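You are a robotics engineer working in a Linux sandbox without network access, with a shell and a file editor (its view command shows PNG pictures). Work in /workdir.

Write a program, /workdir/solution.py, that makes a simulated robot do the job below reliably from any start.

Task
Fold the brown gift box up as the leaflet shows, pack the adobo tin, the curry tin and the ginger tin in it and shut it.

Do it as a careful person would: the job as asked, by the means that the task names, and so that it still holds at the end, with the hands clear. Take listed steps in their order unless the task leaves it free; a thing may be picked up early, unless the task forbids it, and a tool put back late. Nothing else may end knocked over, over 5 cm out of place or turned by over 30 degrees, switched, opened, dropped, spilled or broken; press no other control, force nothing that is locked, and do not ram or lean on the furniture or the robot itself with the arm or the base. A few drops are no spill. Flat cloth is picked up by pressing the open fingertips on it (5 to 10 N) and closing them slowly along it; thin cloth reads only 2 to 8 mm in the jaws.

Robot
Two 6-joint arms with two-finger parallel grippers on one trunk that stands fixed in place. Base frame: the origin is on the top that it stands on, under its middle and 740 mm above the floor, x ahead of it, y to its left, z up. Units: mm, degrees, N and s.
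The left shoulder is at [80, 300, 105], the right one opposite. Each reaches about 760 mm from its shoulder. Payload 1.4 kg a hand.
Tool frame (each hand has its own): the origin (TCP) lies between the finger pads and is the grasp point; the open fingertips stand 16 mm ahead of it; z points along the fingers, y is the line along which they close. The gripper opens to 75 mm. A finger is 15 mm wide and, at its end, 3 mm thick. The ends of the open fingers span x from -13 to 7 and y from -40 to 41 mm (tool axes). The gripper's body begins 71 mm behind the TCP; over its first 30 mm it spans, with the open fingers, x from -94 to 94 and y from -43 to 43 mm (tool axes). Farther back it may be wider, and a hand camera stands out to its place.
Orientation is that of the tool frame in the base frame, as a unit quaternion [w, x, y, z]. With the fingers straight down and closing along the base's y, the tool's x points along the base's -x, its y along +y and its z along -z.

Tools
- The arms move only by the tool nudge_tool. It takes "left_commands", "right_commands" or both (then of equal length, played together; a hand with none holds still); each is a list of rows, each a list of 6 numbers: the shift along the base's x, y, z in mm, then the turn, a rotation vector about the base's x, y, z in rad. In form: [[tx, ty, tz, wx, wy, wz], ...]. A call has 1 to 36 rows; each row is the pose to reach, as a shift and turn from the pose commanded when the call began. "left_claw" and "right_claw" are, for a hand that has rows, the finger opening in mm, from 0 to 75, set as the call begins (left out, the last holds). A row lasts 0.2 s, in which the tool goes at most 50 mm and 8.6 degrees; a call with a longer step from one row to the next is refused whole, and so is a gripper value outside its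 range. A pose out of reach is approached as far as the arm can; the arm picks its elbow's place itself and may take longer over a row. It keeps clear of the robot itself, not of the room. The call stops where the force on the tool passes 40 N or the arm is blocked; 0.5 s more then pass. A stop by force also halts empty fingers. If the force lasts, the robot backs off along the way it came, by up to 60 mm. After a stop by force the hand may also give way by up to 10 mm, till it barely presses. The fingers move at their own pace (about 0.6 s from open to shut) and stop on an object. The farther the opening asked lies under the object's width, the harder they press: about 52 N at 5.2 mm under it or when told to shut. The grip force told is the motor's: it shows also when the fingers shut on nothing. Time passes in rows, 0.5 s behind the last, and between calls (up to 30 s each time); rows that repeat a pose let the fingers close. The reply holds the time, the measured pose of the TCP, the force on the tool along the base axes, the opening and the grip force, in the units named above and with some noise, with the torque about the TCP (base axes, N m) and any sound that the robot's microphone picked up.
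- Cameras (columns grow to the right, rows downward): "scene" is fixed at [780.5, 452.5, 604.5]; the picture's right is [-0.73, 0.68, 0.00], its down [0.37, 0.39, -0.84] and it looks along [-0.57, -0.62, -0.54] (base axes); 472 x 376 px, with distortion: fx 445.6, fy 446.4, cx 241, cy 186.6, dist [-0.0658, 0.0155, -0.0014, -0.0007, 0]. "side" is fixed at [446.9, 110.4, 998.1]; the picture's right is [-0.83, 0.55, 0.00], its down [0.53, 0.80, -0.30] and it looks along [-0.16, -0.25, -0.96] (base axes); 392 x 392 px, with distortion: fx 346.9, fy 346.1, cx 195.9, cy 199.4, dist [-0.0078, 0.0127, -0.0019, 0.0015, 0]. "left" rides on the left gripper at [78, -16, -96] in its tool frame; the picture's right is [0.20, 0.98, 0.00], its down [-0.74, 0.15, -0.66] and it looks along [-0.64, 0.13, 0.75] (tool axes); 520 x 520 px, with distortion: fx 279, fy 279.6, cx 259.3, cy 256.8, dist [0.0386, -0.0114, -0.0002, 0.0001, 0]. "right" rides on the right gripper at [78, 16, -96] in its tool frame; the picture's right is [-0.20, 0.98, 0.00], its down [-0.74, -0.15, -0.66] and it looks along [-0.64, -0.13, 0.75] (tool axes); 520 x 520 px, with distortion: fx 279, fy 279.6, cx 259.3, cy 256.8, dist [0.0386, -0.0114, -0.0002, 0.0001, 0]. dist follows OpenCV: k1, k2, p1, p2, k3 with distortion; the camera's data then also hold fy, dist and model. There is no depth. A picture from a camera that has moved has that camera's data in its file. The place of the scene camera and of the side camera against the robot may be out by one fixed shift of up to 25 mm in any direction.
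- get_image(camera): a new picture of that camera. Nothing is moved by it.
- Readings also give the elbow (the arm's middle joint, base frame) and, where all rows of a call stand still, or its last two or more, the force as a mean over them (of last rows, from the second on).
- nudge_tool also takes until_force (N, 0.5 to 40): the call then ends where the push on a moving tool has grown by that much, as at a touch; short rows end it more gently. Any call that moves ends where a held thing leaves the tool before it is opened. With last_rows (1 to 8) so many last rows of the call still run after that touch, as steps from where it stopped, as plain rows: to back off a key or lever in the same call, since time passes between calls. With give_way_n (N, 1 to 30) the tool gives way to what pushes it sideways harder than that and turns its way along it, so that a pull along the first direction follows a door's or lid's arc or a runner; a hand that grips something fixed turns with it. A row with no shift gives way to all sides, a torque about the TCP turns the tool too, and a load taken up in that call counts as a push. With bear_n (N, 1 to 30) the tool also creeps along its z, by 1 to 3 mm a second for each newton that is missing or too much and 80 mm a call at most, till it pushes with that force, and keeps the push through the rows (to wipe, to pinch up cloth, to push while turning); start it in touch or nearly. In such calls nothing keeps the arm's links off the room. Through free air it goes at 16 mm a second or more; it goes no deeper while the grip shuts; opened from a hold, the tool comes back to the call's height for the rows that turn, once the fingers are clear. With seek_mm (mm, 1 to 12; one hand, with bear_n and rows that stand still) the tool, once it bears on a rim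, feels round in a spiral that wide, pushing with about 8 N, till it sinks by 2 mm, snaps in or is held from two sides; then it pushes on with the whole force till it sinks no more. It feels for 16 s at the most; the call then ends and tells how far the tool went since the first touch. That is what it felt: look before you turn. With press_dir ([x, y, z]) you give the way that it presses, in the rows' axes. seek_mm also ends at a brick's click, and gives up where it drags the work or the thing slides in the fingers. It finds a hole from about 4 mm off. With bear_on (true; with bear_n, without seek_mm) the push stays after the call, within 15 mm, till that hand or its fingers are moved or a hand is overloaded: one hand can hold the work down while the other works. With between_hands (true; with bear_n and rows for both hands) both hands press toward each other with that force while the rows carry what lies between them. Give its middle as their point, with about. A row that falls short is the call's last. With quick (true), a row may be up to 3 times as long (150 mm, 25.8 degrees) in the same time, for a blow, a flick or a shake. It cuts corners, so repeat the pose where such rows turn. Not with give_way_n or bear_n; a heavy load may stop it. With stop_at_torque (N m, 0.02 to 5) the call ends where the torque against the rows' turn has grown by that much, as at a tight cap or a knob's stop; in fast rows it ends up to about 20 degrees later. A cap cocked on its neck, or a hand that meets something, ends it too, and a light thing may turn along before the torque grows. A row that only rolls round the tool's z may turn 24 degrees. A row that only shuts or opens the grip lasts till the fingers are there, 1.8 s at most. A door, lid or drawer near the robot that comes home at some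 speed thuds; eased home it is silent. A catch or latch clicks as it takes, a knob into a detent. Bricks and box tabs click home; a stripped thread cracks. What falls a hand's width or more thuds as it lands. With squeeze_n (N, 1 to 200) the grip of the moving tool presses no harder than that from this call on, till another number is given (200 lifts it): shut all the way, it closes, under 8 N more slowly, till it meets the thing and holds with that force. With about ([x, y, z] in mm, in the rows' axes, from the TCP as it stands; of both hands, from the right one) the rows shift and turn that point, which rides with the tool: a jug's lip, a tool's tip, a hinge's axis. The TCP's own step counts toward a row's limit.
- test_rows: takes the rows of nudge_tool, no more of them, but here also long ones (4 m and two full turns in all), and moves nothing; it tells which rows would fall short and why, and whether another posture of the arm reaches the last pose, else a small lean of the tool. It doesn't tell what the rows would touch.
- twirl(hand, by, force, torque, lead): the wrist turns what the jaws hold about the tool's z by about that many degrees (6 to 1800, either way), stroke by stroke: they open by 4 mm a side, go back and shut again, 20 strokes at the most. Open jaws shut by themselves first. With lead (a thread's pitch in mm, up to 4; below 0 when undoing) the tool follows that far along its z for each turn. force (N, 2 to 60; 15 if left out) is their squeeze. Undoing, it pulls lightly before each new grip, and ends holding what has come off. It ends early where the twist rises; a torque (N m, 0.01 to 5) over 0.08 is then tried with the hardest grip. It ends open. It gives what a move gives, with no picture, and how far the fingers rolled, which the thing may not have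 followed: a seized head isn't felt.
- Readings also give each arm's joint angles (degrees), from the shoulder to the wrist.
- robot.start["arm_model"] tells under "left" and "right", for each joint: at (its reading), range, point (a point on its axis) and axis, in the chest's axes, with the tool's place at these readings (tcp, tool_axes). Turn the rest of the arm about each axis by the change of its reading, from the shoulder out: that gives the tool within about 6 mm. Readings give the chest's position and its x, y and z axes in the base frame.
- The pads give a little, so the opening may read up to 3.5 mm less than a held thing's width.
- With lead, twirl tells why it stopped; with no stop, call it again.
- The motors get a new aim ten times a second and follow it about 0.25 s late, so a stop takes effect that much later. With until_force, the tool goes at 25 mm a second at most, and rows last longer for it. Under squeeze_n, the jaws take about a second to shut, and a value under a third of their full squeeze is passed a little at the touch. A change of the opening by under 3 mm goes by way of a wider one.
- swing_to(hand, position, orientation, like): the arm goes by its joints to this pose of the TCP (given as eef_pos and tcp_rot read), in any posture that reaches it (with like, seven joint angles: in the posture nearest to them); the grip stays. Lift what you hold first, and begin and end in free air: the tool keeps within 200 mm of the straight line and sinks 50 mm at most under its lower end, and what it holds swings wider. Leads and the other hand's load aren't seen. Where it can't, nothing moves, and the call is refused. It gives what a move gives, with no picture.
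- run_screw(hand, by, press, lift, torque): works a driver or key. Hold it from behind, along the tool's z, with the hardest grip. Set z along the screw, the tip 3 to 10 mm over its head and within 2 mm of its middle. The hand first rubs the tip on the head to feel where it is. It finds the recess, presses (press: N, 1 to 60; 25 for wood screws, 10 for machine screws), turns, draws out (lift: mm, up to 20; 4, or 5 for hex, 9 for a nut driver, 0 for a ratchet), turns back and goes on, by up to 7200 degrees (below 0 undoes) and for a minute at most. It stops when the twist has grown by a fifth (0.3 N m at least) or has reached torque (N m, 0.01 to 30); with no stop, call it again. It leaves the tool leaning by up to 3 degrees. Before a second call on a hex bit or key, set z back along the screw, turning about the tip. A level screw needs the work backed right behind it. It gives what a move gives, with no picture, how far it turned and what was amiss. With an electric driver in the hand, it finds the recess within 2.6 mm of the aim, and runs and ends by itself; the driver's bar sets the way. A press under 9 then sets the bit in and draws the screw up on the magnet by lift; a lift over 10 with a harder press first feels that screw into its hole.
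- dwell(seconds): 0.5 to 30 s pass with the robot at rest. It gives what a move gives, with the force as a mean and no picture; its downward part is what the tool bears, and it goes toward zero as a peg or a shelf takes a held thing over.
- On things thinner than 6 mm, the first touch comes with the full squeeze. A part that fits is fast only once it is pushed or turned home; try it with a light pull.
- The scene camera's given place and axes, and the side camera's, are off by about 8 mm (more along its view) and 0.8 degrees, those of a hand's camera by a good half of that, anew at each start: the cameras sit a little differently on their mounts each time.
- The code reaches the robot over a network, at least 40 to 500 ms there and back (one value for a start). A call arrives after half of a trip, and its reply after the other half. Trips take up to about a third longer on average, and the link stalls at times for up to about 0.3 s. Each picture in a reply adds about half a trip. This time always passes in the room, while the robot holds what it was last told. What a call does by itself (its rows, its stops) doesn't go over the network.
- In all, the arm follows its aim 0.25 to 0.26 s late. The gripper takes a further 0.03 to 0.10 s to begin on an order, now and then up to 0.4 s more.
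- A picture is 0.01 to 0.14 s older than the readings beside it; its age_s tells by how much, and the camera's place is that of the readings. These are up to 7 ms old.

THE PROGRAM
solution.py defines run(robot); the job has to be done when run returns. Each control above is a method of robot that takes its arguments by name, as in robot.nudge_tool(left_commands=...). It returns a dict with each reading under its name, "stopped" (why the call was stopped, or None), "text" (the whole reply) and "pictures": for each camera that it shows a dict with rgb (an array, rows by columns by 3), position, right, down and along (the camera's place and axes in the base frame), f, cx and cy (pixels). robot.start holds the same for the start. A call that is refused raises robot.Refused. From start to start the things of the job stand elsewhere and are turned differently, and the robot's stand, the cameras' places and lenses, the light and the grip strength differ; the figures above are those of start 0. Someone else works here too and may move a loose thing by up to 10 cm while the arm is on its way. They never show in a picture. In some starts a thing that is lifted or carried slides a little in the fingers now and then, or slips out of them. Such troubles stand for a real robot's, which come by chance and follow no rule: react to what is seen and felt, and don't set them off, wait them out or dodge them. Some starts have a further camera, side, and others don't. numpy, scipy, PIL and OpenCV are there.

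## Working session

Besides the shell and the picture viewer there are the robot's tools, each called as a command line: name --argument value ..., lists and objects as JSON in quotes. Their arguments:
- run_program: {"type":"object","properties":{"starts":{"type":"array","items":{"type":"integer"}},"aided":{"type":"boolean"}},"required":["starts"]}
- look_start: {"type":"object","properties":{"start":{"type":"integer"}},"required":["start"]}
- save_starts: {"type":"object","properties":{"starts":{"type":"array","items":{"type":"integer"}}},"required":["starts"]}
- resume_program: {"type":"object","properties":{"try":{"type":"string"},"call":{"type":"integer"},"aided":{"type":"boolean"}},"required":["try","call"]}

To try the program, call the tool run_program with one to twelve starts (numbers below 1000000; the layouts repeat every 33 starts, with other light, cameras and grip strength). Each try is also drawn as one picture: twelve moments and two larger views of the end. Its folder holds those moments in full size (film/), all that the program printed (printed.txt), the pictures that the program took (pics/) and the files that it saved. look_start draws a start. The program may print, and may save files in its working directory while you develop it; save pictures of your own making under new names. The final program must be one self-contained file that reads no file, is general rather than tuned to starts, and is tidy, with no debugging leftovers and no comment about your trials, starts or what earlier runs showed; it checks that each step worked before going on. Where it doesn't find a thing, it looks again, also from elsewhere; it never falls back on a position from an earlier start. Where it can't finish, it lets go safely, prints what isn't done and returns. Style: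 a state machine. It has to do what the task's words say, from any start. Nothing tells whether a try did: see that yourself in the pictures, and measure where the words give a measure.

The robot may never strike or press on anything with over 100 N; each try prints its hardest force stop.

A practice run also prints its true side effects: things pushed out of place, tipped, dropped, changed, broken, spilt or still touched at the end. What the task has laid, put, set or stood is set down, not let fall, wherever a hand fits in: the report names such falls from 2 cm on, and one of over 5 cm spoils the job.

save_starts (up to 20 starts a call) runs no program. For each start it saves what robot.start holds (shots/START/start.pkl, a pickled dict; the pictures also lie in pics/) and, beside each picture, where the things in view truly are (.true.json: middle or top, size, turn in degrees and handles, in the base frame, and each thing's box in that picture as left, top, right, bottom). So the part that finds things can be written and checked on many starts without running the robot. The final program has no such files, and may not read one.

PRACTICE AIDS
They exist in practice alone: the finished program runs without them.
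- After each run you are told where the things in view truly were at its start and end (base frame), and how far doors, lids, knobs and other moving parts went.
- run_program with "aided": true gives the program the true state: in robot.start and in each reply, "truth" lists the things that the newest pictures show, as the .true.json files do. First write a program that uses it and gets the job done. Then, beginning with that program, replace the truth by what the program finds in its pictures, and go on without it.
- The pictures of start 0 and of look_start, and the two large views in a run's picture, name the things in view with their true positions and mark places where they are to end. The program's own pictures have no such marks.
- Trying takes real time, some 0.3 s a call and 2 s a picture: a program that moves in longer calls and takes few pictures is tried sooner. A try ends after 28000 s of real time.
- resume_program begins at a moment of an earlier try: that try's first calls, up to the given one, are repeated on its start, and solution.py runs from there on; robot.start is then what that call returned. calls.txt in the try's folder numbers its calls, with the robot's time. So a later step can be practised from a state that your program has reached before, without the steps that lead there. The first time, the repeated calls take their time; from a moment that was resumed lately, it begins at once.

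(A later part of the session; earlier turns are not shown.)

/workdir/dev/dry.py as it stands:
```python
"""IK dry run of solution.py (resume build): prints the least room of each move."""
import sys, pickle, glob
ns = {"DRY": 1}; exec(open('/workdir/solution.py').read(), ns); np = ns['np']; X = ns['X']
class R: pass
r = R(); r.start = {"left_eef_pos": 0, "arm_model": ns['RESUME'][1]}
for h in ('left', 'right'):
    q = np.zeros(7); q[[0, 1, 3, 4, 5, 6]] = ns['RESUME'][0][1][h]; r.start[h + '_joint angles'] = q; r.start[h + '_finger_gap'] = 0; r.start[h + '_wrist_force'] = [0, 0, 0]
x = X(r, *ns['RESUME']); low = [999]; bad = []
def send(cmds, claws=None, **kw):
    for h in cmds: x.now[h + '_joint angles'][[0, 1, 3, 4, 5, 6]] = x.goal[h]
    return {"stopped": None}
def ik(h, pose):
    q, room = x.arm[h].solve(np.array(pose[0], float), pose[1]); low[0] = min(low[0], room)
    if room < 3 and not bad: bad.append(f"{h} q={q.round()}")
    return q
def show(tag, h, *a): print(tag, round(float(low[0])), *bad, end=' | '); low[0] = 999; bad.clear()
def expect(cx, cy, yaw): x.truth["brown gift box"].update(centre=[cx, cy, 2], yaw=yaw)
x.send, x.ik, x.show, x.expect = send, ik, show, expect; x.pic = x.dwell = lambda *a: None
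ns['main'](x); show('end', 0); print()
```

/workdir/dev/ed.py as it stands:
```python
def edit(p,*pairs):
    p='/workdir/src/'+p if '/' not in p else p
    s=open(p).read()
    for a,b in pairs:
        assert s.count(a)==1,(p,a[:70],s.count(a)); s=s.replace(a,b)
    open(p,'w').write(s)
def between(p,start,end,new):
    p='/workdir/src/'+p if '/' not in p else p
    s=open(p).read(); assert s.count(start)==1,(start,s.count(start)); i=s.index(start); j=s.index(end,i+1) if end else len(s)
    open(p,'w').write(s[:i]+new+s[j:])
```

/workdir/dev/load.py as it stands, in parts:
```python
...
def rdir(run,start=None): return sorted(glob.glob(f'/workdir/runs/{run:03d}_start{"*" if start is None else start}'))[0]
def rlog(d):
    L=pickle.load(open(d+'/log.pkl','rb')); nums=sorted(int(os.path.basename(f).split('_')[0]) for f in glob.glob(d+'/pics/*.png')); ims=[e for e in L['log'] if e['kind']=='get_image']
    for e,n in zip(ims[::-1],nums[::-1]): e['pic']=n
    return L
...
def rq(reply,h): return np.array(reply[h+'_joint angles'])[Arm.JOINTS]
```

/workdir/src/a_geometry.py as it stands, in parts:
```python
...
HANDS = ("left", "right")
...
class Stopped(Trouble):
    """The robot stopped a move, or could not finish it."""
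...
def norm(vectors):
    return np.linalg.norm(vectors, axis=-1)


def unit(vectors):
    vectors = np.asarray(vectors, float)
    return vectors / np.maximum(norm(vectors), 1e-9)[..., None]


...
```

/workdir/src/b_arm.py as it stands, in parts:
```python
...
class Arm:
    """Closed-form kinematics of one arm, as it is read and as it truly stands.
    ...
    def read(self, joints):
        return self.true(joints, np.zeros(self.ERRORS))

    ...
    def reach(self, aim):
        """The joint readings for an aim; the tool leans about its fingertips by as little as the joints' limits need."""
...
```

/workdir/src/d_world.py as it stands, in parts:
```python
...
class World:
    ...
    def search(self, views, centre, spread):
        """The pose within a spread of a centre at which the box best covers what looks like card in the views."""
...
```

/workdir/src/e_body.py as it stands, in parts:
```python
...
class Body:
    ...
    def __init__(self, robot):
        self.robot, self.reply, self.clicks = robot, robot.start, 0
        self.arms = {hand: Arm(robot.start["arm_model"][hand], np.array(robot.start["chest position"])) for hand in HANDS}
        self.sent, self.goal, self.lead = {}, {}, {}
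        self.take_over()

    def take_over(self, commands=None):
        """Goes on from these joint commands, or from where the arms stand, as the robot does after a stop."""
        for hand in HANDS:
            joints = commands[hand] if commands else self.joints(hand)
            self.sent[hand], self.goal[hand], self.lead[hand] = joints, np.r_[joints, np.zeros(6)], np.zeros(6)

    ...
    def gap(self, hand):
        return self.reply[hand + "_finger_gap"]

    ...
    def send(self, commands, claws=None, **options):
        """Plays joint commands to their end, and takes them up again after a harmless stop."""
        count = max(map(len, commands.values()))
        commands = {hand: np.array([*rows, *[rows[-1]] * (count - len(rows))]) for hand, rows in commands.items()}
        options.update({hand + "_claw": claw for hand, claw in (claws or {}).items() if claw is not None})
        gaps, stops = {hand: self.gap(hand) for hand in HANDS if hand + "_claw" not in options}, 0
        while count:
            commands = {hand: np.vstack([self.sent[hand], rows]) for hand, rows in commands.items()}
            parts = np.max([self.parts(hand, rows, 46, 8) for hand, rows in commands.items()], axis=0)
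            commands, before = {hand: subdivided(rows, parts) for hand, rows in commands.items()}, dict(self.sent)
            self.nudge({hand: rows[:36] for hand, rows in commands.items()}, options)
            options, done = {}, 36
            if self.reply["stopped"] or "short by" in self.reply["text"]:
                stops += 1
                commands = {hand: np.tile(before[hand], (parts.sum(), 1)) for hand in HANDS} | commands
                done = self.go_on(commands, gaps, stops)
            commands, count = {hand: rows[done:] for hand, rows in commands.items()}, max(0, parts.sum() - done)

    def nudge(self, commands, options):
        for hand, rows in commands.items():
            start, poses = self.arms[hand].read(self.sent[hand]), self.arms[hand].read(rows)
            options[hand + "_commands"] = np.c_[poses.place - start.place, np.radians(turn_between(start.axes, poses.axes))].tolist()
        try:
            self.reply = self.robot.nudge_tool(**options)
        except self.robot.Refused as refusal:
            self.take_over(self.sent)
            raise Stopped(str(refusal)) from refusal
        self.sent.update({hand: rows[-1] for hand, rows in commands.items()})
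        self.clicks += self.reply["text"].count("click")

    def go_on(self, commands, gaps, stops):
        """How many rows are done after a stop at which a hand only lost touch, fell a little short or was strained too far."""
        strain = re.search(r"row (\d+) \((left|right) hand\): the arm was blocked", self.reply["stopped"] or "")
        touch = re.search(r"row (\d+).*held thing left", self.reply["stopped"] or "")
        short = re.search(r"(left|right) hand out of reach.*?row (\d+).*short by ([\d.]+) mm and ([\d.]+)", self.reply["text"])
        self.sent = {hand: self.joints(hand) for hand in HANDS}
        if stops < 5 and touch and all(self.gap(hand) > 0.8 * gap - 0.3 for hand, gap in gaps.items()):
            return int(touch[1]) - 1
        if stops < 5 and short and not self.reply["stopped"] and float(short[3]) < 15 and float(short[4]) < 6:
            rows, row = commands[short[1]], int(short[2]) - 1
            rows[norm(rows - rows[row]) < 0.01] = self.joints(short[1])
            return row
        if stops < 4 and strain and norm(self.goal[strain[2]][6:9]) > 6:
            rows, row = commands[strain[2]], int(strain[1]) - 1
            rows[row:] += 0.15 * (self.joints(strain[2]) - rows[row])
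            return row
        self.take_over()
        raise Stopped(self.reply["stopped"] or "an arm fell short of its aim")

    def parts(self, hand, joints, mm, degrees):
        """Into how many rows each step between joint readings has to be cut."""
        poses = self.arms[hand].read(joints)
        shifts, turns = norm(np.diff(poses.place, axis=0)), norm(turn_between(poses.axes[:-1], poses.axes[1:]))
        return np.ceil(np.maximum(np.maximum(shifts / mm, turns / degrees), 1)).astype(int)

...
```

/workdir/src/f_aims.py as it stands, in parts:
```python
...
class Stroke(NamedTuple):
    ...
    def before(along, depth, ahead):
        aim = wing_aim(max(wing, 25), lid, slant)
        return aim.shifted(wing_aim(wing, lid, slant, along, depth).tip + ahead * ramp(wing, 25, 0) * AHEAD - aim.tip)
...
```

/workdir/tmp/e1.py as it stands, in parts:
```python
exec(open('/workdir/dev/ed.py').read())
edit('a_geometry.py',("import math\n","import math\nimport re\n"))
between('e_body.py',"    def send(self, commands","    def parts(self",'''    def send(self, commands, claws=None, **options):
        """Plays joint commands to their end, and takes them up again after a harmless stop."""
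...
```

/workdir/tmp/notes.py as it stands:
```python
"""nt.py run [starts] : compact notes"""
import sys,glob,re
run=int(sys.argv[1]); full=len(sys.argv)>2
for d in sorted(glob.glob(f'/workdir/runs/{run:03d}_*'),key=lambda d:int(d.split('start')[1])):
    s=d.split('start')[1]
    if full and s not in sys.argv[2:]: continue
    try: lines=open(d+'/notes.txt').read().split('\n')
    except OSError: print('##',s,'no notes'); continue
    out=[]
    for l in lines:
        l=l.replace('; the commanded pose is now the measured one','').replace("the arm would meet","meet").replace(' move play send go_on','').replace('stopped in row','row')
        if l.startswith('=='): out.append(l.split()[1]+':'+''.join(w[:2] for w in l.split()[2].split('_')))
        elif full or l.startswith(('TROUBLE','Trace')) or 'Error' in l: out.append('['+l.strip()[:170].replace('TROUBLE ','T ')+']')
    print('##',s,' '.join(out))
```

```bash
cd /workdir && cat src/b_arm.py dev/debug.py; cat tmp/sync.py; cat tmp/tb.py; cat tmp/tr.py; ls runs | tail -20
```

```text
# --------------------------------------------------------------------------------------------------------------- arms

class Arm:
    """Closed-form kinematics of one arm, as it is read and as it truly stands.

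    The errors are: joint offsets (6), the foot's shift (3) and lean (2), the tool's shift (3), sag under gravity (4).
    """
    JOINTS = [0, 1, 3, 4, 5, 6]
    STRAIGHT = np.array([0, 0, 90, 0, 90, 0.0])
    TOOL = np.array([[0, 0, 1], [0, 1, 0], [-1, 0, 0.0]])
    ERRORS = 18
    LEANS = np.array([unit(np.subtract(way, 1)) * angle for angle in (2, 4, 7, 10, 14) for way in np.ndindex(3, 3, 3)])

    def __init__(self, model, chest):
        at = np.array(model["at"], float)[self.JOINTS]
        self.limits = np.array(model["range"], float)[self.JOINTS]
        points = np.vstack([np.array(model["point"], float)[self.JOINTS], model["tcp"]]) + chest
        axes = unit(np.array(model["axis"], float)[self.JOINTS])
        for i in range(6):
            step = turn(axes[i] * (self.STRAIGHT[i] - at[i]))
            points[i:] = (points[i:] - points[i]) @ step.T + points[i]
            axes[i:] = axes[i:] @ step.T
        self.sign = np.sign(axes[range(6), [2, 1, 1, 1, 2, 0]])
        self.foot = points[0] * [1, 1, 0]
        flat = (points - self.foot) * [1, 0, 1]
        wrist = np.array([flat[4, 0], 0, flat[5, 2]])
        self.shoulder = flat[1]
        self.links = np.array([flat[2] - flat[1], flat[3] - flat[2], wrist - flat[3], flat[6] - wrist])
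        self.planar = self.links[:3, 0] + 1j * self.links[:3, 2]
        self.error = np.zeros(self.ERRORS)

    def loads(self, joints):
        """The torque of gravity on each joint, as a share of a usual one."""
        angles = (joints - self.STRAIGHT) * self.sign
        pitch = np.cumsum(angles[..., 1:4], axis=-1)
        upper, fore, last = np.moveaxis((self.planar * np.exp(-1j * np.radians(pitch))).real, -1, 0)
        hand = 1.1 * last + 90 * cosd(pitch[..., 2]) * cosd(angles[..., 4])
        sideways = -sind(pitch[..., 2]) * sind(angles[..., 4])
        none = np.zeros_like(hand)
        return np.stack([none, (2.6 * upper + 1.6 * fore + hand) / 900, (1.6 * fore + hand) / 500, hand / 150, sideways, none], -1) * self.sign

    def offsets(self, joints, error):
        return error[:6] + self.loads(joints) * np.r_[0, error[14:18], 0]

    def chain(self, joints, error=None):
        """The tool's place and axes, and the shoulder, elbow, forearm's end, wrist and wrist motor, at these readings."""
        error = self.error if error is None else error
        angles = (joints + self.offsets(joints, error) - self.STRAIGHT) * self.sign
        frame = turn_about(0, error[9]) @ turn_about(1, error[10]) @ turn_about(2, angles[..., 0])
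        points = [self.foot + error[6:9] + frame @ self.shoulder]
        for i in range(3):
            frame = frame @ turn_about(1, angles[..., i + 1])
            points.append(points[-1] + frame @ self.links[i])
        points.append(points[3] + 55 * frame[..., 2])
        frame = frame @ turn_about(2, angles[..., 4]) @ turn_about(0, angles[..., 5])
        axes = frame @ self.TOOL
        return points[3] + frame @ self.links[3] + axes @ error[11:14], axes, np.stack(points, -2)

    def true(self, joints, error=None):
        return Aim(*self.chain(joints, error)[:2])

    def read(self, joints):
        return self.true(joints, np.zeros(self.ERRORS))

    def solve(self, aim):
        """The joint readings that truly give this pose, and the room in degrees that they leave to the limits."""
        error = self.error
        lean = turn_about(0, error[9]) @ turn_about(1, error[10])
        wrist = (aim.place - aim.axes @ (error[11:14] + self.TOOL.T @ self.links[3]) - self.foot - error[6:9]) @ lean
        yaw = np.degrees(np.arctan2(wrist[..., 1], wrist[..., 0]))
        frame = turn_about(2, -yaw) @ lean.T @ aim.axes @ self.TOOL.T
        side = np.arcsin(np.clip(frame[..., 1, 0], -1, 1))
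        pitch = np.arctan2(-frame[..., 2, 0], frame[..., 0, 0])
        pitch = np.where(pitch < -2, pitch + 2 * np.pi, pitch)
        roll = np.arctan2(-frame[..., 1, 2], frame[..., 1, 1])
        upper, fore, last = self.planar
        span = (np.hypot(wrist[..., 0], wrist[..., 1]) - self.shoulder[0] + 1j * (wrist[..., 2] - self.shoulder[2])
                - last * np.exp(-1j * pitch))
        cosine = (abs(span) ** 2 - abs(upper) ** 2 - abs(fore) ** 2) / (2 * abs(upper) * abs(fore))
        elbow = np.arccos(np.clip(cosine, -1, 1)) + np.angle(fore / upper)
        lift = -np.angle(span / (upper + fore * np.exp(-1j * elbow)))
        angles = np.degrees(np.stack([np.radians(yaw), lift, elbow, pitch - lift - elbow, side, roll], -1))
        joints = angles * self.sign + self.STRAIGHT
        joints = joints - self.offsets(joints - error[:6], error)
        room = np.minimum(joints - self.limits[:, 0], self.limits[:, 1] - joints).min(-1)
        return joints, np.minimum(room, 200 * (0.97 - cosine))

    def reach(self, aim):
        """The joint readings for an aim; the tool leans about its fingertips by as little as the joints' limits need."""
        joints, room = self.solve(aim)
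        if room > 2.5:
            return joints
        axes = turn(self.LEANS) @ aim.axes
        joints, room = self.solve(Aim(aim.tip - axes @ TIP, axes))
        best = (10 * np.minimum(room, 2.5) - norm(self.LEANS)).argmax()
        if room[best] < 1.5:
            raise Cramped(f"the place {aim.place.round()} is out of reach")
        return joints[best]


class Balls(NamedTuple):
    """A shape made of spheres."""
    centres: np.ndarray
    radii: np.ndarray

    def part(self, which):
        return Balls(self.centres[..., which, :], self.radii[which])

    def joined(self, *others):
        return Balls(*(np.concatenate(parts) for parts in zip(self, *others)))

    def gap_to(self, other):
        """The least distance between the surfaces of two shapes."""
        between = norm(self.centres[..., :, None, :] - other.centres[..., None, :, :])
        return (between - self.radii[:, None] - other.radii).min((-1, -2))


# Spheres as (x, y, z, radius) in the tool's frame; a finger's y counts from its pad.
FINGER = np.array([(-1, 1, 11, 6), (-6, 2, 0, 11), (-3, 4, -17, 11), (-21, 4, -19, 11), (-4, 9, -37, 15), (-35, 9, -38, 15),
                   (-5, 13, -55, 17), (-38, 13, -55, 17), (-72, 13, -56, 17)], float)
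PALM = np.array([(x, y, -76, 21) for x in (-79, -44, -8) for y in (-26, 26)] + [(-44, y, -70, 15) for y in (-52, 52)]
                + [(-44, 0, z, 32) for z in (-110, -145, -180)], float)
STALK = np.array([(0, 0, -116, 12), (25, 5, -112, 10), (50, 10, -106, 10), (81, 16, -101, 19)], float)
FINGERS = slice(0, 2 * len(FINGER))
GRIPPER = slice(0, FINGERS.stop + len(PALM))
HAND = slice(0, GRIPPER.stop + len(STALK))
MOVING = slice(0, HAND.stop + 8)
FOREARM = slice(HAND.stop + 2, MOVING.stop)
STAND = slice(MOVING.stop, None)
# The trunk's pole and foot, and the plates under the arms.
FIXED = np.array([*((0, 0, z, 22) for z in range(100, 700, 32)), (0, 0, 10, 52), (0, 0, 50, 52),
                  *((68, side * y, 40, 34) for side in (-1, 1) for y in range(220, 381, 40))], float)
TRUNK = Balls(FIXED[:, :3], FIXED[:, 3])


def trunk_clearance(whole):
    """The room between an arm and the space that the robot keeps free round its trunk and its own foot."""
    return np.min([whole.part(MOVING).gap_to(TRUNK) - 12, whole.part(FOREARM).gap_to(TRUNK) - 22,
                   whole.part(HAND).gap_to(whole.part(STAND)) - 5], axis=0)


def arm_balls(arm, hand, joints, gap):
    """The arm at these joint readings as spheres, from the fingers to the foot."""
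    place, axes, points = arm.chain(joints)
    finger = FINGER + [0, gap / 2, 0, 0]
    tool = np.vstack([finger, finger * [1, -1, 1, 1], PALM, STALK * [1, SIDE[hand], 1, 1]])
    shoulder, elbow, forearm, wrist, motor = np.moveaxis(points, -2, 0)
    quarters = (0.25, 0.5, 0.75)
    links = [(wrist, 40), (motor, 38), (forearm, 42), *((forearm + (elbow - forearm) * t, 38) for t in quarters), (elbow, 52),
             *((elbow + (shoulder - elbow) * t, 40) for t in quarters), (shoulder, 48),
             (np.broadcast_to(arm.foot + 25 * UP, shoulder.shape), 48)]
    centres = place[..., None, :] + tool[:, :3] @ np.swapaxes(axes, -1, -2)
    return Balls(np.concatenate([centres, np.stack([p for p, _ in links], -2)], -2), np.r_[tool[:, 3], [r for _, r in links]])


# ---- development layer (never part of the final program)
import base64, io, pickle, time, zlib, traceback
np.set_printoptions(suppress=True, precision=1, linewidth=200)


class Recorder:
    Refused = Exception

    def __init__(self, robot):
        self._robot, self.start, self.log, self.n, self.truth, self.job = robot, robot.start, [], 0, {}, None
        self.Refused = robot.Refused
        self.take(robot.start)

    def take(self, reply):
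        for t in reply.get("truth") or []:
            self.truth[t["name"].replace("brown gift box ", "")] = dict(t, n=self.n)

    def __getattr__(self, name):
        def call(**args):
            reply = getattr(self._robot, name)(**args)
            self.n += 1
            self.take(reply)
            body = self.job.body if self.job else None
            self.log.append({"n": self.n, "kind": name, "args": args, "reply": {k: v for k, v in reply.items() if k != "pictures"},
                             "sent": body and copy.deepcopy((body.sent, body.goal, body.lead)), "mean": body and self.job.world.mean.copy(),
                             "cov": name == "get_image" and body and self.job.world.covariance.astype(np.float32)})
            for line in reply["text"].split("\n"):
                if any(w in line for w in ("short by", "heard")) and name != "test_rows": note(f"   !! {self.n} {line[-70:]}")
            if reply["stopped"]: note(f"   STOP {self.n} {reply['stopped'][:130]}")
            return reply
        return call


class Loader(pickle.Unpickler):
    def find_class(self, module, name):
        return globals()[name] if name in OWN else super().find_class(module, name)


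OWN = [k for k, v in list(globals().items()) if isinstance(v, type) and v.__module__ == Trouble.__module__]


class Dumper(pickle.Pickler):
    def persistent_id(self, obj):
        if isinstance(obj, type) and obj.__name__ in OWN: return "c" + obj.__name__
        if isinstance(obj, Recorder): return "robot"
        if isinstance(obj, list) and len(obj) > 4 and isinstance(obj[0], View): return ("album", [])
        if isinstance(obj, np.ndarray) and obj.ndim == 3 and obj.size > 300000: return ("image", obj.shape)
        if isinstance(obj, dict) and "pictures" in obj: return ("reply", {k: v for k, v in obj.items() if k not in ("pictures", "truth")})


def dumped(job):
    out = io.BytesIO(); Dumper(out).dump(job); return zlib.compress(out.getvalue())


def loaded(data, robot):
    class L(pickle.Unpickler):
        def persistent_load(self, key):
            if key == "robot": return robot
            if isinstance(key, str): return globals()[key[1:]]
            return np.zeros(key[1], np.float32) if key[0] == "image" else key[1]
    return L(io.BytesIO(zlib.decompress(data))).load()


def short(name): return "".join(w[0] for w in name.split())


TRUE_NAMES = {"front": "front wall", "back": "back wall", "lid": "lid", "flap": "tuck flap"}
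for _s in HANDS: TRUE_NAMES.update({f"{_s} {a}": f"{_s} {b}" for a, b in (("front ear", "front ear"), ("back ear", "back ear"), ("outer", "outer wall"), ("top", "wall top"), ("inner", "inner wall"), ("wing", "lid wing"))})


def report(job, tag=""):
    rec, w = job.body.robot, job.world
    b = rec.truth.get("brown gift box"); p = w.mean[w.at["pose"]]
    text = f"{rec.n} {tag} {p[0]:.0f},{p[1]:.0f},{p[2] % 360:.0f}"
    if b: text += f" e{p[0] - b['centre'][0]:.0f},{p[1] - b['centre'][1]:.0f},{wrapped(p[2] - b['yaw']):.0f}" + (f" t{b['tilt']}" if b['tilt'] else "")
    for name, true in TRUE_NAMES.items():
        t = rec.truth.get(true, {}); t = t.get("now") if t.get("n", 0) > rec.n - 6 else None
        if abs(w.angle(name)) > 3 or abs(t or 0) > 3:
            last = SHOWN.get(name, (0, 0))
            if abs(w.angle(name) - last[0]) > 5 or (t is not None and abs(t - last[1]) > 5):
                text += f" {short(name) if ' ' in name else name[:2]}={w.angle(name):.0f}" + ("" if t is None else f"/{t:.0f}"); SHOWN[name] = (w.angle(name), last[1] if t is None else t)
    note(text)


SHOWN, NOTES, SNAP, STOP_AT = {}, [], None, None


def note(text): NOTES.append(text)


def traced(cls, name, after):
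    plain = getattr(cls, name)
    def wrapper(self, *a, **k):
        out = plain(self, *a, **k); after(self, out, *a, **k); return out
    setattr(cls, name, wrapper)


traced(Worker, "locate", lambda job, out, *a, **k: (a or k.get("spread", 6) > 3) and report(job, "L"))
traced(World, "read_creases", lambda w, out, *a: out and note("   unseen " + " ".join(map(short, out))))
traced(Worker, "station", lambda job, out, *a, **k: "sweep" in k or note(f"   station {out[0].round()} room {out[1]:.0f}"))
traced(World, "correct", lambda w, out, view, *a, **k: FITS.append((view.camera, out)))
FITS, DEFAULTS, SETBACKS = [], {"setbacks": 0, "ear_side": 0, "packer": "left", "load": None, "shut": False, "creased": True, "calibrated": list(HANDS)}, 3


def _said(self, *a):
    Exception.__init__(self, *a); st = traceback.extract_stack()[:-1]
    note(f"TROUBLE {a[0][:150]} @ " + " ".join(f.name for f in st if f.filename == st[-1].filename and f.name not in ("run", "step", "wrapper")))


Trouble.__init__ = _said
traced(Job, "note_tin", lambda job, out, name, place: note(f"   {name} at {job.frame(job.packer).inside(place).round()} true {job.body.robot.truth.get(name, {}).get('centre')}"))


def run(robot):
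    rec = Recorder(robot)
    if SNAP:
        job = loaded(base64.b85decode(SNAP), rec); rec.n = job.calls
        if "left_joint angles" in robot.start: job.body.reply = robot.start
        for k, v in DEFAULTS.items(): job.__dict__.setdefault(k, v)
    else: job = Job(rec)
    rec.job, line = job, []
    try:
        while job.state and job.state != STOP_AT:
            job.calls = rec.n; open(f"snap_{rec.n}_{job.state}.pkl", "wb").write(dumped(job))
            note(f"== {rec.n} {job.state}"); line.append(f"{rec.n}:{job.state}"); job.step()
            if job.setbacks > SETBACKS: break
        job.calls = rec.n; open(f"snap_{rec.n}_{job.state}.pkl", "wb").write(dumped(job))
    except Trouble as e:
        note(f"TROUBLE {rec.n} {e} " + " ".join(f.name + ":" + str(f.lineno) for f in traceback.extract_tb(e.__traceback__)[2:6]))
        for c in job.fixed: rec.get_image(camera=c)
        report(job, "end")
    except Exception:
        note(traceback.format_exc()[-900:])
    finally:
        open("notes.txt", "w").write("\n".join(NOTES) + "\n"); print(line[-1:], "setbacks", job.setbacks, f"cpu {time.process_time():.0f}")
        pickle.dump({"log": rec.log, "fits": FITS, "start": {k: v for k, v in robot.start.items() if k != "pictures"}}, open("log.pkl", "wb"))
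exec(open('dev/load.py').read())
for d in sorted(sum((glob.glob(f'runs/{int(r):03d}_*') for r in sys.argv[1:]),[])):
    L=rlog(d); S=L['start']; Z={h:Arm(S['arm_model'][h],np.array(S['chest position'])) for h in HANDS}; log=[e for e in L['log'] if e['kind']=='nudge_tool']
    ev=[i for i,e in enumerate(log) if e['reply']['stopped'] or 'short by' in e['reply']['text']]
    def free(a,b,h):
        o=[Z[h].read(rq(e['reply'],h)).place-Z[h].read(e['sent'][1][h][:6]).place for e in log[a:b] if h+'_commands' in e['args'] and e['args'].get(h+'_claw')==75 and len(e['args'][h+'_commands'])<36 and not e['sent'][1][h][6:].any()]
        return f"{np.median(o[:6],0).round().astype(int)}x{len(o[:6])}" if o else '-'
    for k,i in enumerate(ev):
        e=log[i]; nxt=ev[k+1] if k+1<len(ev) else len(log)
        if e['reply']['stopped'] or nxt-i<6: continue
        m=re.search(r"(left|right) hand out of reach.*?row (\d+).*?: (.{12}).*short by ([\d.]+)",e['reply']['text']); t=f"{d[9:]} {e['n']} {m[1][0]} r{m[2]}/{len(e['args'][m[1]+'_commands'])} {m[3]} {m[4]}"
        for h in HANDS:
            s=Z[h].read(e['sent'][0][h]).place
            if h+'_commands' in e['args']: s=s+np.array(e['args'][h+'_commands'])[int(m[2])-1,:3]
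            t+=f" | {h[0]}{'*' if h+'_commands' in e['args'] else ' '} strain{(s-Z[h].read(rq(e['reply'],h)).place).round().astype(int)} later{free(i+1,nxt,h)}"
        print(re.sub(r'\[ +','[',re.sub(' +',' ',t)))
"""tb.py run start from to names: true box pose and angles per call, printed when they change"""
exec(open('dev/load.py').read())
run,s,a,b=map(int,sys.argv[1:5]); L=rlog(rdir(run,s)); last=''; out=[]
sh=lambda n:''.join(w[0] for w in n.replace('brown gift box ','').split())
for e in L['log']:
    if not a<=e['n']<=b: continue
    T={t['name']:t for t in e['reply'].get('truth') or []}; B=T.get('brown gift box')
    if not B: continue
    t=f"{B['centre'][0]:.0f},{B['centre'][1]:.0f},{B['yaw']%360:.0f}"+(f" t{B['tilt']}" if B['tilt'] else '')+''.join(f" {sh(n)}={v['now']:.0f}" for n,v in T.items() if 'now' in v and sh(n) in sys.argv[5:])
    if t!=last: out.append(f"{e['n']}{'l' if 'left_commands' in e['args'] else ''}{'r' if 'right_commands' in e['args'] else ''}: {t}")
    last=t
print(' | '.join(out))
"""tr.py run start from to [names] : per call, actual tip vs aim in the box frame"""
exec(open('dev/load.py').read())
run,s,a,b=map(int,sys.argv[1:5]); d=rdir(run,s); L=rlog(d); S=L['start'] if 'arm_model' in L['start'] else shot(s%33)
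arms={h:Arm(S['arm_model'][h],np.array(S['chest position'])) for h in HANDS}; w=World(arms)
for e in L['log']:
    if not a<=e['n']<=b: continue
    w.set_mean(e['mean']); r=e['reply']
    if e['kind']=='get_image': print(e['n'],'pic',e['args']['camera']); continue
    t=f"{e['n']}"+(' dwell' if e['kind']=='dwell' else '')
    for h in HANDS:
        if h+'_commands' in e['args']:
            F=Frame(w.pose,SIDE[h]); p=F.local(arms[h].true(rq(r,h))); g=F.local(arms[h].true(e['sent'][1][h][:6]))
            t+=f" {h[0]} tip{p.tip.round().astype(int)} off{(p.tip-g.tip).round().astype(int)} rot{turn_between(g.axes,p.axes).round().astype(int)} gap{r[h+'_finger_gap']:.1f}"+(f"<{e['args'][h+'_claw']:.0f}" if h+'_claw' in e['args'] else '')
    if 'squeeze_n' in e['args']: t+=f" sq{e['args']['squeeze_n']}"
    print(t,(r['stopped'] or '')[:60],'CLICK'*('click' in r['text']))
091_start27
091_start31
091_start4
091_start7
092_start2
092_start5
093_start1
093_start16
093_start2
093_start29
093_start31
093_start7
094_start0
094_start1
094_start16
094_start2
094_start24
094_start29
094_start31
094_start7
```

```bash
cd /workdir && cat > tmp/sync2.py <<'EOF'
exec(open('dev/load.py').read())
for d in sorted(sum((glob.glob(f'runs/{int(r):03d}_*') for r in sys.argv[1:]),[])):
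    L=rlog(d); S=L['start']
    if 'arm_model' not in S: continue
    Z={h:Arm(S['arm_model'][h],np.array(S['chest position'])) for h in HANDS}; log=[e for e in L['log'] if e['kind']=='nudge_tool']
    ev=[i for i,e in enumerate(log) if e['reply']['stopped'] or 'short by' in e['reply']['text']]
    def free(a,b,h):
        o=[Z[h].read(rq(e['reply'],h)).place-Z[h].read(e['sent'][1][h][:6]).place for e in log[a:b] if h+'_commands' in e['args'] and e['args'].get(h+'_claw')==75 and len(e['args'][h+'_commands'])<36 and not e['sent'][1][h][6:].any()]
        return np.median(o[:6],0) if o else None
    for k,i in enumerate(ev):
        e=log[i]; nxt=ev[k+1] if k+1<len(ev) else len(log)
        if e['reply']['stopped']: continue
        m=re.search(r"(left|right) hand out of reach.*?row (\d+).*?: (.{22}).*short by ([\d.]+) mm and ([\d.]+)",e['reply']['text']); h=m[1]; r=int(m[2])-1; X=float(m[4])
        rows=np.vstack([np.zeros(6),e['args'][h+'_commands']])[:,:3]+Z[h].read(e['sent'][0][h]).place
        step=rows[r+1]-rows[r]; P=rows[r+1]-unit(step)*X; M=Z[h].read(rq(e['reply'],h)).place; f=free(i+1,nxt,h)
        print(re.sub(r'\[ +','[',re.sub(' +',' ',f"{d[5:]} {e['n']} {h[0]} r{r+1}/{len(rows)-1} {m[3][8:]} {X} {m[5]} step {norm(step):.0f} pred{(P-M).round().astype(int)} later{None if f is None else f.round().astype(int)}")))
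EOF
python3 tmp/sync2.py 91 93 94; python3 - <<'EOF'
import os; os.chdir('/workdir')
exec(open('dev/load.py').read())
L=rlog(rdir(94,2))
for e in L['log']:
    if 'short by' in e['reply']['text']: print(e['reply']['text'][:600]); break
EOF
```

```text
091_start12 113 r r19/22 would meet the 8.0 2.0 step 25 pred[-10 -34 -97] laterNone
091_start12 114 r r3/8 would meet the 34.0 7.0 step 34 pred[1 -1 2] laterNone
091_start12 121 r r2/5 would meet the 5.0 0.0 step 18 pred[1 -7 -2] laterNone
091_start12 122 r r2/4 would meet the 28.0 3.0 step 29 pred[-1 1 0] laterNone
091_start12 138 r r3/3 would meet the 4.0 1.0 step 1 pred[1 4 0] laterNone
091_start12 141 r r1/5 would meet the 23.0 2.0 step 23 pred[1 0 0] laterNone
091_start12 165 r r15/17 can't take tha 5.0 1.0 step 22 pred[-1 3 7] later[-2 0 -3]
091_start13 83 r r2/5 would meet the 10.0 0.0 step 23 pred[-2 8 5] laterNone
091_start13 84 r r2/4 would meet the 25.0 2.0 step 27 pred[3 -6 4] laterNone
091_start13 87 r r1/14 would meet the 9.0 6.0 step 9 pred[0 -1 0] later[0 0 2]
091_start13 90 r r1/5 would meet the 21.0 1.0 step 22 pred[1 0 0] later[1 1 8]
091_start13 132 l r18/23 would meet the 6.0 1.0 step 19 pred[-15 18 -92] laterNone
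091_start13 133 l r2/9 would meet the 32.0 7.0 step 32 pred[1 0 0] laterNone
091_start13 163 l r14/28 would meet the 6.0 3.0 step 9 pred[0 16 -39] laterNone
091_start13 166 l r2/5 would meet the 12.0 2.0 step 24 pred[-3 14 -47] laterNone
091_start13 173 l r2/5 would meet the 21.0 1.0 step 19 pred[0 6 4] later[-2 5 3]
091_start13 200 l r14/27 would meet the 3.0 1.0 step 10 pred[-2 12 -46] laterNone
091_start13 201 l r2/15 would meet the 30.0 7.0 step 30 pred[-1 -1 1] laterNone
091_start16 111 r r16/21 would meet the 25.0 7.0 step 27 pred[-18 2 -63] laterNone
091_start16 113 r r2/5 would meet the 36.0 7.0 step 40 pred[1 -7 -16] laterNone
091_start16 119 r r1/5 would meet the 13.0 1.0 step 23 pred[1 -7 0] laterNone
091_start16 120 r r3/6 would meet the 36.0 2.0 step 36 pred[2 0 1] laterNone
091_start16 125 r r19/33 at its end (1 17.0 5.0 step 20 pred[15 11 97] later[-1 0 19]
091_start22 222 l r3/8 would meet the 3.0 1.0 step 25 pred[-11 5 -46] laterNone
091_start22 223 l r3/8 would meet the 32.0 5.0 step 31 pred[0 0 1] later[-12 7 -46]
091_start22 236 r r23/29 at its end (1 22.0 6.0 step 22 pred[-24 57 51] later[-4 4 -5]
091_start22 251 r r35/36 would meet the 12.0 7.0 step 11 pred[3 1 6] laterNone
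091_start31 110 r r17/22 would meet the 30.0 6.0 step 31 pred[-15 -1 -61] laterNone
091_start31 112 r r1/5 would meet the 23.0 6.0 step 24 pred[0 0 -1] laterNone
091_start31 116 r r2/3 would meet the 5.0 1.0 step 4 pred[7 -7 0] laterNone
091_start31 119 r r1/5 would meet the 13.0 2.0 step 22 pred[-1 -5 0] laterNone
091_start31 120 r r2/5 would meet the 36.0 4.0 step 36 pred[0 0 0] later[-3 -8 -51]
091_start4 140 r r5/8 would meet the 11.0 1.0 step 27 pred[3 3 0] laterNone
091_start4 141 r r2/4 would meet the 36.0 6.0 step 36 pred[-3 0 0] later[0 1 -1]
091_start4 152 r r6/10 would meet the 9.0 5.0 step 12 pred[-5 -3 -1] laterNone
091_start4 153 r r2/6 would meet the 13.0 6.0 step 12 pred[1 0 0] later[-2 0 -2]
091_start4 164 r r13/16 would meet the 15.0 5.0 step 20 pred[-1 1 1] later[-3 3 0]
091_start4 175 r r23/28 would meet the 4.0 8.0 step 4 pred[3 1 1] laterNone
091_start7 71 r r2/5 would meet the 22.0 0.0 step 23 pred[0 3 6] later[0 3 6]
091_start7 148 l r17/30 would meet the 13.0 7.0 step 10 pred[-10 4 -51] laterNone
091_start7 150 l r1/5 would meet the 36.0 7.0 step 39 pred[-1 1 -3] laterNone
091_start7 154 l r2/3 would meet the 7.0 2.0 step 4 pred[9 5 0] laterNone
091_start7 157 l r3/5 would meet the 14.0 3.0 step 20 pred[3 -3 46] later[0 9 -9]
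091_start7 184 l r14/27 would meet the 10.0 4.0 step 9 pred[2 16 -32] laterNone
091_start7 185 l r2/15 would meet the 21.0 6.0 step 21 pred[0 0 0] laterNone
091_start7 210 l r19/21 would meet the 17.0 5.0 step 17 pred[2 3 2] laterNone
093_start2 136 r r1/5 would meet the 7.0 2.0 step 14 pred[-23 -9 -17] laterNone
094_start0 122 l r7/15 would meet the 15.0 6.0 step 15 pred[-32 34 -76] later[-31 33 -75]
094_start0 194 l r6/8 at its end (1 12.0 4.0 step 12 pred[32 -34 71] laterNone
094_start0 200 l r6/9 would meet the 22.0 4.0 step 20 pred[-29 13 -41] later[-32 12 -44]
094_start1 467 r r4/17 would meet the 4.0 4.0 step 3 pred[-12 1 -3] later[-9 -2 -5]
094_start1 515 l r2/6 at its end (1 14.0 4.0 step 26 pred[-1 -5 9] later[-6 4 -1]
094_start1 539 l r1/4 at its end (1 3.0 3.0 step 5 pred[3 -4 1] laterNone
094_start2 299 l r3/6 would meet the 11.0 0.0 step 10 pred[-3 -4 -1] laterNone
094_start2 300 l r2/4 would meet the 23.0 1.0 step 22 pred[0 1 1] later[-2 0 -2]
094_start2 335 l r3/6 would meet the 5.0 0.0 step 10 pred[4 1 -2] laterNone
094_start2 336 l r2/4 would meet the 17.0 1.0 step 17 pred[-1 1 0] later[-1 2 -4]
094_start2 354 l r3/6 would meet the 4.0 0.0 step 10 pred[3 -1 0] laterNone
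094_start2 355 l r2/4 would meet the 14.0 0.0 step 14 pred[-1 1 1] laterNone
094_start2 357 l r1/8 would meet the 13.0 0.0 step 13 pred[0 -1 2] later[1 3 -1]
094_start29 114 r r12/14 would meet the 6.0 1.0 step 19 pred[-42 -11 -60] laterNone
094_start29 118 l r1/6 would meet the 9.0 0.0 step 28 pred[9 -6 19] later[5 -4 6]
094_start29 438 r r3/6 at its end (1 23.0 3.0 step 25 pred[3 7 14] later[-1 -2 8]
094_start29 468 r r4/6 at its end (1 20.0 4.0 step 25 pred[-3 0 -9] later[-3 -3 -1]
094_start7 103 r r1/6 would meet the 25.0 1.0 step 27 pred[4 5 1] later[3 5 1]
clock: 685.2
left_eef_pos: [115.0, 154.2, 41.3]
left_tcp_rot: [0.082, 0.832, 0.514, -0.192]
left_wrist_force: [0.0, 1.2, 1.6]
left_wrist_torque: [0.07, -0.02, -0.03]
left_finger_gap: 74.5
left_grasp_force: 0.1
left_joint angles: [58.8, -30.1, 0.0, 145.3, 54.7, 68.0, -55.8]
left_elbow: [5.2, 392.0, 333.1]
left hand out of reach, approached as far as the arm can: row 3 (row 3: the arm would meet the robot's body; short by 11.0 mm and 0.0 degrees)
right_eef_pos: [283.9, -470.9, 146.2]
right_tcp_rot: [-0.003, 0.35, 0.937, -0.003]
right_wrist_force: [-1.5, 2.3, -1.5]
right_wrist_torque: [0.02, -0.0
```

```bash
cd /workdir && for s in 2 1 29 31 24 16; do echo "-- $s"; a=$(grep -m1 "fold_wings" runs/094_start$s/notes.txt | awk '{print $2}'); python3 tmp/tb.py 94 $s $((a+12)) $((a+75)) l | cut -c1-900; done
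```

```text
-- 2
399: 322,-122,252 | 402l: 322,-122,252 l=-4 | 404lr: 323,-122,252 t1 l=-5 | 405lr: 326,-120,250 l=-5 | 406lr: 345,-109,272 t1 | 408r: 345,-108,272 t1 | 409r: 349,-108,275 t2 | 410r: 347,-108,274 t2 l=45 | 413r: 347,-107,274 t2 l=45 | 414r: 345,-105,272 t1 l=44 | 416l: 341,-106,271 l=44 | 417l: 340,-104,271 l=43 | 420r: 348,-100,273 l=69 | 421r: 351,-99,274 l=91 | 422r: 353,-98,274 l=67 | 427l: 354,-139,288 l=48 | 429r: 378,-124,297 l=51 | 439r: 381,-123,296 t20 l=53 | 440l: 392,-119,289 t25 l=57 | 442l: 392,-119,289 t25 l=58 | 443l: 393,-119,288 t26 l=58 | 445l: 394,-119,288 t26 l=58 | 447l: 395,-119,287 t27 l=58 | 448r: 395,-119,287 t27 l=59 | 449r: 401,-104,281 t25 l=58 | 450r: 513,-115,265 t136
-- 1
404: 318,-138,254 | 409l: 318,-138,254 l=-1 | 411lr: 321,-138,254 l=-1 | 412lr: 323,-138,254 l=-1 | 413lr: 357,-120,271 t1 | 414l: 357,-119,271 t2 | 416r: 356,-120,270 t2 | 417r: 355,-119,269 t2 l=42 | 420r: 355,-119,270 t2 l=42 | 422l: 354,-118,269 t1 l=42 | 424l: 326,-90,270 l=36 | 427r: 308,-81,259 l=46 | 428r: 308,-81,256 l=58 | 429r: 301,-82,252 l=51 | 432r: 301,-82,252 l=49 | 434l: 301,-82,252 l=38 | 459r: 301,-82,252 | 462: 301,-82,252 l=38 | 463l: 306,-87,249 l=38 | 465lr: 312,-86,252 l=38 | 466lr: 320,-89,252 l=-0 | 467lr: 321,-90,255 l=10
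-- 29
386: 335,50,275 l=-13 | 395lr: 338,53,276 t1 l=-14 | 396lr: 341,44,279 t1 l=-14 | 397lr: 356,100,269 t3 | 398r: 357,100,269 t3 | 400l: 362,104,268 t6 | 401l: 362,104,268 t6 l=40 | 404l: 363,104,268 t6 l=40 | 405l: 361,101,268 t5 l=41 | 406r: 359,98,269 t5 l=41 | 411l: 351,99,272 l=57 | 412l: 351,99,272 l=90 | 413l: 351,99,272 l=66 | 431r: 351,99,272 l=65 | 436r: 351,99,272 l=64 | 440l: 347,94,271 l=64 | 441l: 327,112,272 l=60
-- 31
344: 321,60,281 | 347l: 321,60,281 l=-2 | 349lr: 321,57,283 l=-3 | 350lr: 320,58,283 l=-3 | 351lr: 358,112,270 | 354l: 363,113,268 t1 | 355l: 359,111,270 l=47 | 362r: 344,93,268 l=43 | 363: 344,92,269 l=42 | 365l: 334,88,274 l=55 | 366l: 339,86,277 l=63 | 367l: 323,88,285 l=46 | 370l: 313,88,290 l=46 | 402l: 316,88,288 l=46 | 406r: 348,101,293
-- 24
539: 336,-125,253 | 542l: 336,-125,253 l=-2 | 544lr: 337,-125,253 t1 l=-3 | 545lr: 336,-125,253 l=-3 | 546lr: 402,-130,272 | 547l: 402,-130,273 | 549r: 404,-129,273 | 550r: 404,-129,273 l=48 | 554r: 403,-128,273 l=48 | 557l: 390,-109,274 l=44 | 560r: 405,-97,271 l=67 | 561r: 435,-101,256 t11 l=93 | 562r: 432,-109,257 l=69 | 567l: 432,-109,257 | 569r: 432,-109,257 l=69 | 578l: 432,-109,257 l=68
-- 16
453: 363,123,290 | 456l: 363,123,290 l=-1 | 458lr: 363,121,290 l=-2 | 459lr: 362,124,290 l=-2 | 460lr: 405,138,266 t1 | 462l: 405,137,266 t1 | 463l: 408,137,264 t2 | 464l: 406,135,266 t1 l=44 | 468l: 404,134,267 t1 l=44 | 470r: 402,136,267 l=44 | 471r: 401,133,267 l=43 | 474l: 411,130,266 l=69 | 475l: 413,129,266 l=90 | 476l: 415,128,266 l=66 | 479l: 414,129,266 l=67 | 481r: 418,136,263 l=67 | 489l: 417,135,263 l=67 | 490r: 417,135,263 l=66 | 495r: 419,134,264 t1 l=67 | 496r: 421,133,265 t1 l=56 | 497r: 421,133,265 t1 l=55 | 498r: 421,133,264 t1 l=66 | 499r: 419,133,264 l=68 | 500r: 419,133,263 l=69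 | 501r: 420,133,264 l=71 | 502r: 419,132,264 l=71 | 514l: 419,132,264 l=72 | 515l: 419,132,264 l=94
```

```bash
cd /workdir && python3 - <<'EOF'
exec(open('dev/ed.py').read())
between('e_body.py','            options, done = {}, 36\n','    def nudge(','''            options, done = {}, 36
            if self.reply["stopped"] or "short by" in self.reply["text"]:
                stops += 1
                commands = {hand: np.tile(before[hand], (parts.sum(), 1)) for hand in HANDS} | commands
                done = self.after_stop(commands, gaps) if self.reply["stopped"] else self.after_shortfall(commands, before)
                if done is None or stops > 4:
                    self.take_over(self.sent)
                    raise Stopped(self.reply["stopped"] or "an arm fell short of its aim")
            commands, count = {hand: rows[done:] for hand, rows in commands.items()}, max(0, parts.sum() - done)

''')
between('e_body.py','    def go_on(','    def parts(','''    def after_stop(self, commands, gaps):
        """How many rows are done at a stop at which a hand only lost touch or was strained too far; else None."""
        strain = re.search(r"row (\\d+) \\((left|right) hand\\): the arm was blocked", self.reply["stopped"])
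        touch = re.search(r"row (\\d+).*held thing left", self.reply["stopped"])
        self.sent = {hand: self.joints(hand) for hand in HANDS}
        if touch and all(self.gap(hand) > 0.8 * gap - 0.3 for hand, gap in gaps.items()):
            return int(touch[1]) - 1
        if strain and norm(self.goal[strain[2]][6:9]) > 6:
            rows, row = commands[strain[2]], int(strain[1]) - 1
            rows[row:] += 0.15 * (self.joints(strain[2]) - rows[row])
            return row
        return None

    def after_shortfall(self, commands, before):
        """Notes where the commands stand after a row fell short; gives how many rows are done if it was by little."""
        hand, row, mm, degrees = re.search(r"(left|right) hand out of reach.*?row (\\d+).*short by ([\\d.]+) mm and ([\\d.]+)",
                                           self.reply["text"]).groups()
        rows, row = commands[hand], int(row) - 1
        ends = np.array([rows[row], rows[row - 1] if row else before[hand]])
        share = min(1, float(mm) / max(1, norm(np.subtract(*self.arms[hand].read(ends).place))))
        rows[norm(rows - ends[0]) < 0.01] = ends[0] + (ends[1] - ends[0]) * share
        self.sent = {hand: commands[hand][row].copy() for hand in HANDS}
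        return row + 1 if float(mm) < 15 and float(degrees) < 6 else None

''')
edit('e_body.py',('''        self.take_over()

    def take_over(self, commands=None):
        """Goes on from these joint commands, or from where the arms stand, as the robot does after a stop."""
        for hand in HANDS:
            joints = commands[hand] if commands else self.joints(hand)
''','''        self.take_over({hand: self.joints(hand) for hand in HANDS})

    def take_over(self, commands):
        """Goes on from these joint commands."""
        for hand, joints in commands.items():
'''))
EOF
grep -n "take_over" src/*.py dev/*.py tmp/dry.py; python3 tmp/notes.py 94 2 7 | grep -v "^ *station" | cut -c1-230 | awk '/fetch_tin/{f=1} /fold_wings|^--|start/{f=0} f' | head -60
```

```text
src/e_body.py:19:        self.take_over({hand: self.joints(hand) for hand in HANDS})
src/e_body.py:21:    def take_over(self, commands):
src/e_body.py:94:                    self.take_over(self.sent)
src/e_body.py:105:            self.take_over(self.sent)
```

```bash
cd /workdir && cat tmp/board.py; python3 tmp/board.py 94 | cut -c1-400; cat tmp/pp.py | head -20; cat tmp/st.py; cat tmp/dry.py
```

```text
"""board.py RUN.. : when the board moved"""
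exec(open('dev/load.py').read())
import re
for d in sorted(sum((glob.glob(f'runs/{int(r):03d}_*') for r in sys.argv[1:]),[])):
    L=rlog(d); st=[(int(a),b) for a,b in re.findall(r'== (\d+) (\w+)',open(d+'/notes.txt').read())]; last=None; t=''; box=None
    for e in L['log']:
        for x in e['reply'].get('truth') or []:
            if x['name']=='brown gift box': box=x
            if 'board' in x['name']:
                p=np.r_[x['centre'][:2],x['yaw']]
                if last is not None and norm(p-last)>4: t+=f" {e['n']}({[b for a,b in st if a<e['n']][-1][:9]}){(p-last).astype(int)}@{box['centre'][0]:.0f},{box['centre'][1]:.0f},{box['yaw']:.0f}"
                if last is None or norm(p-last)>4: last=p
    if t: print(d[5:],t)
094_start0  56(drag_to_e)[2 5 3]@368,-131,62 91(turn_roun)[-21   8  -5]@287,-258,109 192(turn_roun)[ -7 -18  -8]@365,-223,-81
094_start1  363(fetch_tin)[7 0 0]@318,-138,-106 380(fetch_tin)[7 3 0]@318,-138,-106 455(fold_wing)[ -2 -40   3]@301,-82,-108 463(fold_wing)[18 -1  7]@306,-87,-111 479(fold_wing)[ 5 25 -3]@353,-109,-93 547(tuck)[-8 -3  1]@453,-101,-93
094_start7  351(fetch_tin)[11 -5  1]@320,-129,-103 353(recover)[-5 -4  0]@320,-129,-103 419(fetch_tin)[6 1 0]@320,-129,-103 421(recover)[-5 -6  0]@320,-129,-103
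"""pp.py run start n1 n2 ... : sheet of pictures (by picture number), cropped about the box for fixed cameras"""
exec(open('dev/load.py').read())
run,s=int(sys.argv[1]),int(sys.argv[2]); d=rdir(run,s); L=rlog(d); S=L['start']
arms={h:Arm(S['arm_model'][h],np.array(S['chest position'])) for h in HANDS}; w=World(arms)
ims=[];labs=[]
for a in sys.argv[3:]:
    e=[e for e in L['log'] if e['n']>=int(a) and e['kind']=='get_image'][0]; cam=e['args']['camera']; p=rpic(d,e['pic'],cam); im=p['rgb'][...,::-1]
    if cam not in HANDS:
        w.set_mean(e['mean']); v=w.orient(View(cam,p,None,TRUNK)); c=v.project(np.r_[w.pose[:2],30]); r=int(260*p['f']/v.depths(np.r_[w.pose[:2],30]))
        im=np.pad(im,((300,300),(300,300),(0,0)))[int(c[1])+300-r:int(c[1])+300+r,int(c[0])+300-r:int(c[0])+300+r]
    ims.append(cv2.resize(im,(500,500),interpolation=cv2.INTER_CUBIC)); labs.append(f'{a} {cam}')
sheet(ims,min(3,len(ims)),int(os.environ.get('W',450)),labs)
exec(open('dev/load.py').read()); exec(open('dev/fake.py').read())
def setup(s):
    S=shot(s); job=Job(Fake(S)); w=job.world; T=truth(s); b=T['brown gift box']
    w.expect_pose(np.r_[b['centre'][:2],b['yaw']],15,0.02)
    for c in job.fixed+list(HANDS): w.correct(job.views[c])
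    job.tins={n:np.array(T[n]['centre']) for n in TINS}; P=np.array(list(job.tins.values())); a=unit(P[0]-P[2])
    job.board=Frame((*P[1,:2],np.degrees(np.arctan2(a[1],a[0])))); job.calibrated=list(HANDS)
    if (w.pose[1]+P[1,1])/2>270: job.near,job.far=job.far,job.near
    job.edge=TableEdge.find([w.orient(v) for v in job.views.values()],w.box())
    return job
if __name__=='__main__':
    out={}
    for s in range(33):
        j=setup(s); out[s]=j.edge and (tuple(j.edge.outward),j.edge.distance); print(s,j.edge and (round(np.degrees(np.arctan2(*j.edge.outward[1::-1]))),round(j.edge.distance)),end='; ')
    pickle.dump(out,open('tmp/edge.pkl','wb'))
__name__='x'; exec(open('tmp/st.py').read())
import traceback
Worker.check_grip=lambda *a,**k:None
Job.locate=lambda self,*h,**k:[self.world.expect_angles(k.get("creases") or {},3)]+[self.inspect(x,self.world.at["pose"]) for x in h]
_st=Job.sink_tabs
def _s(self,hand):
    try: _st(self,hand)
    except Trouble as e:
        if "click" not in str(e): raise
Job.sink_tabs=_s
Worker.look=lambda *a:1
Job.spot_tin=lambda self,views,name,centre,reach: centre
_sn=Worker.station
def _n(self,*a,**k):
    out=_sn(self,*a,**k); ROOMS.append(f"{sys._getframe(1).f_code.co_name[:4]}{out[1]:.0f}"+(str(out[0].round().astype(int)) if os.environ.get('V') else '')); return out
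Worker.station=_n
_re=Arm.reach
def _r(self,aim):
    q=_re(self,aim); LEAN[j.state]=max(LEAN.get(j.state,0),int(norm(turn_between(self.true(q).axes,aim.axes)))); return q
Arm.reach=_r
for s in map(int,sys.argv[1:]):
    j=setup(s); j.camera_side=SIDE[j.near]; j.state='drag_to_edge'; t=time.time(); ROOMS=[]; LEAN={}
    try:
        for h in HANDS: j.park(h)
        while j.state: j.state=getattr(j,j.state)()
        out='ok'
    except Trouble as e: out=f"{j.state} {e} {[f.name for f in traceback.extract_tb(e.__traceback__)[2:6]]}"
    print(s,out,' '.join(r for r in ROOMS if r[:4] not in('turn','ear_') and (os.environ.get('V') or int(r[4:])<12)),{k:v for k,v in LEAN.items() if v>2})
```

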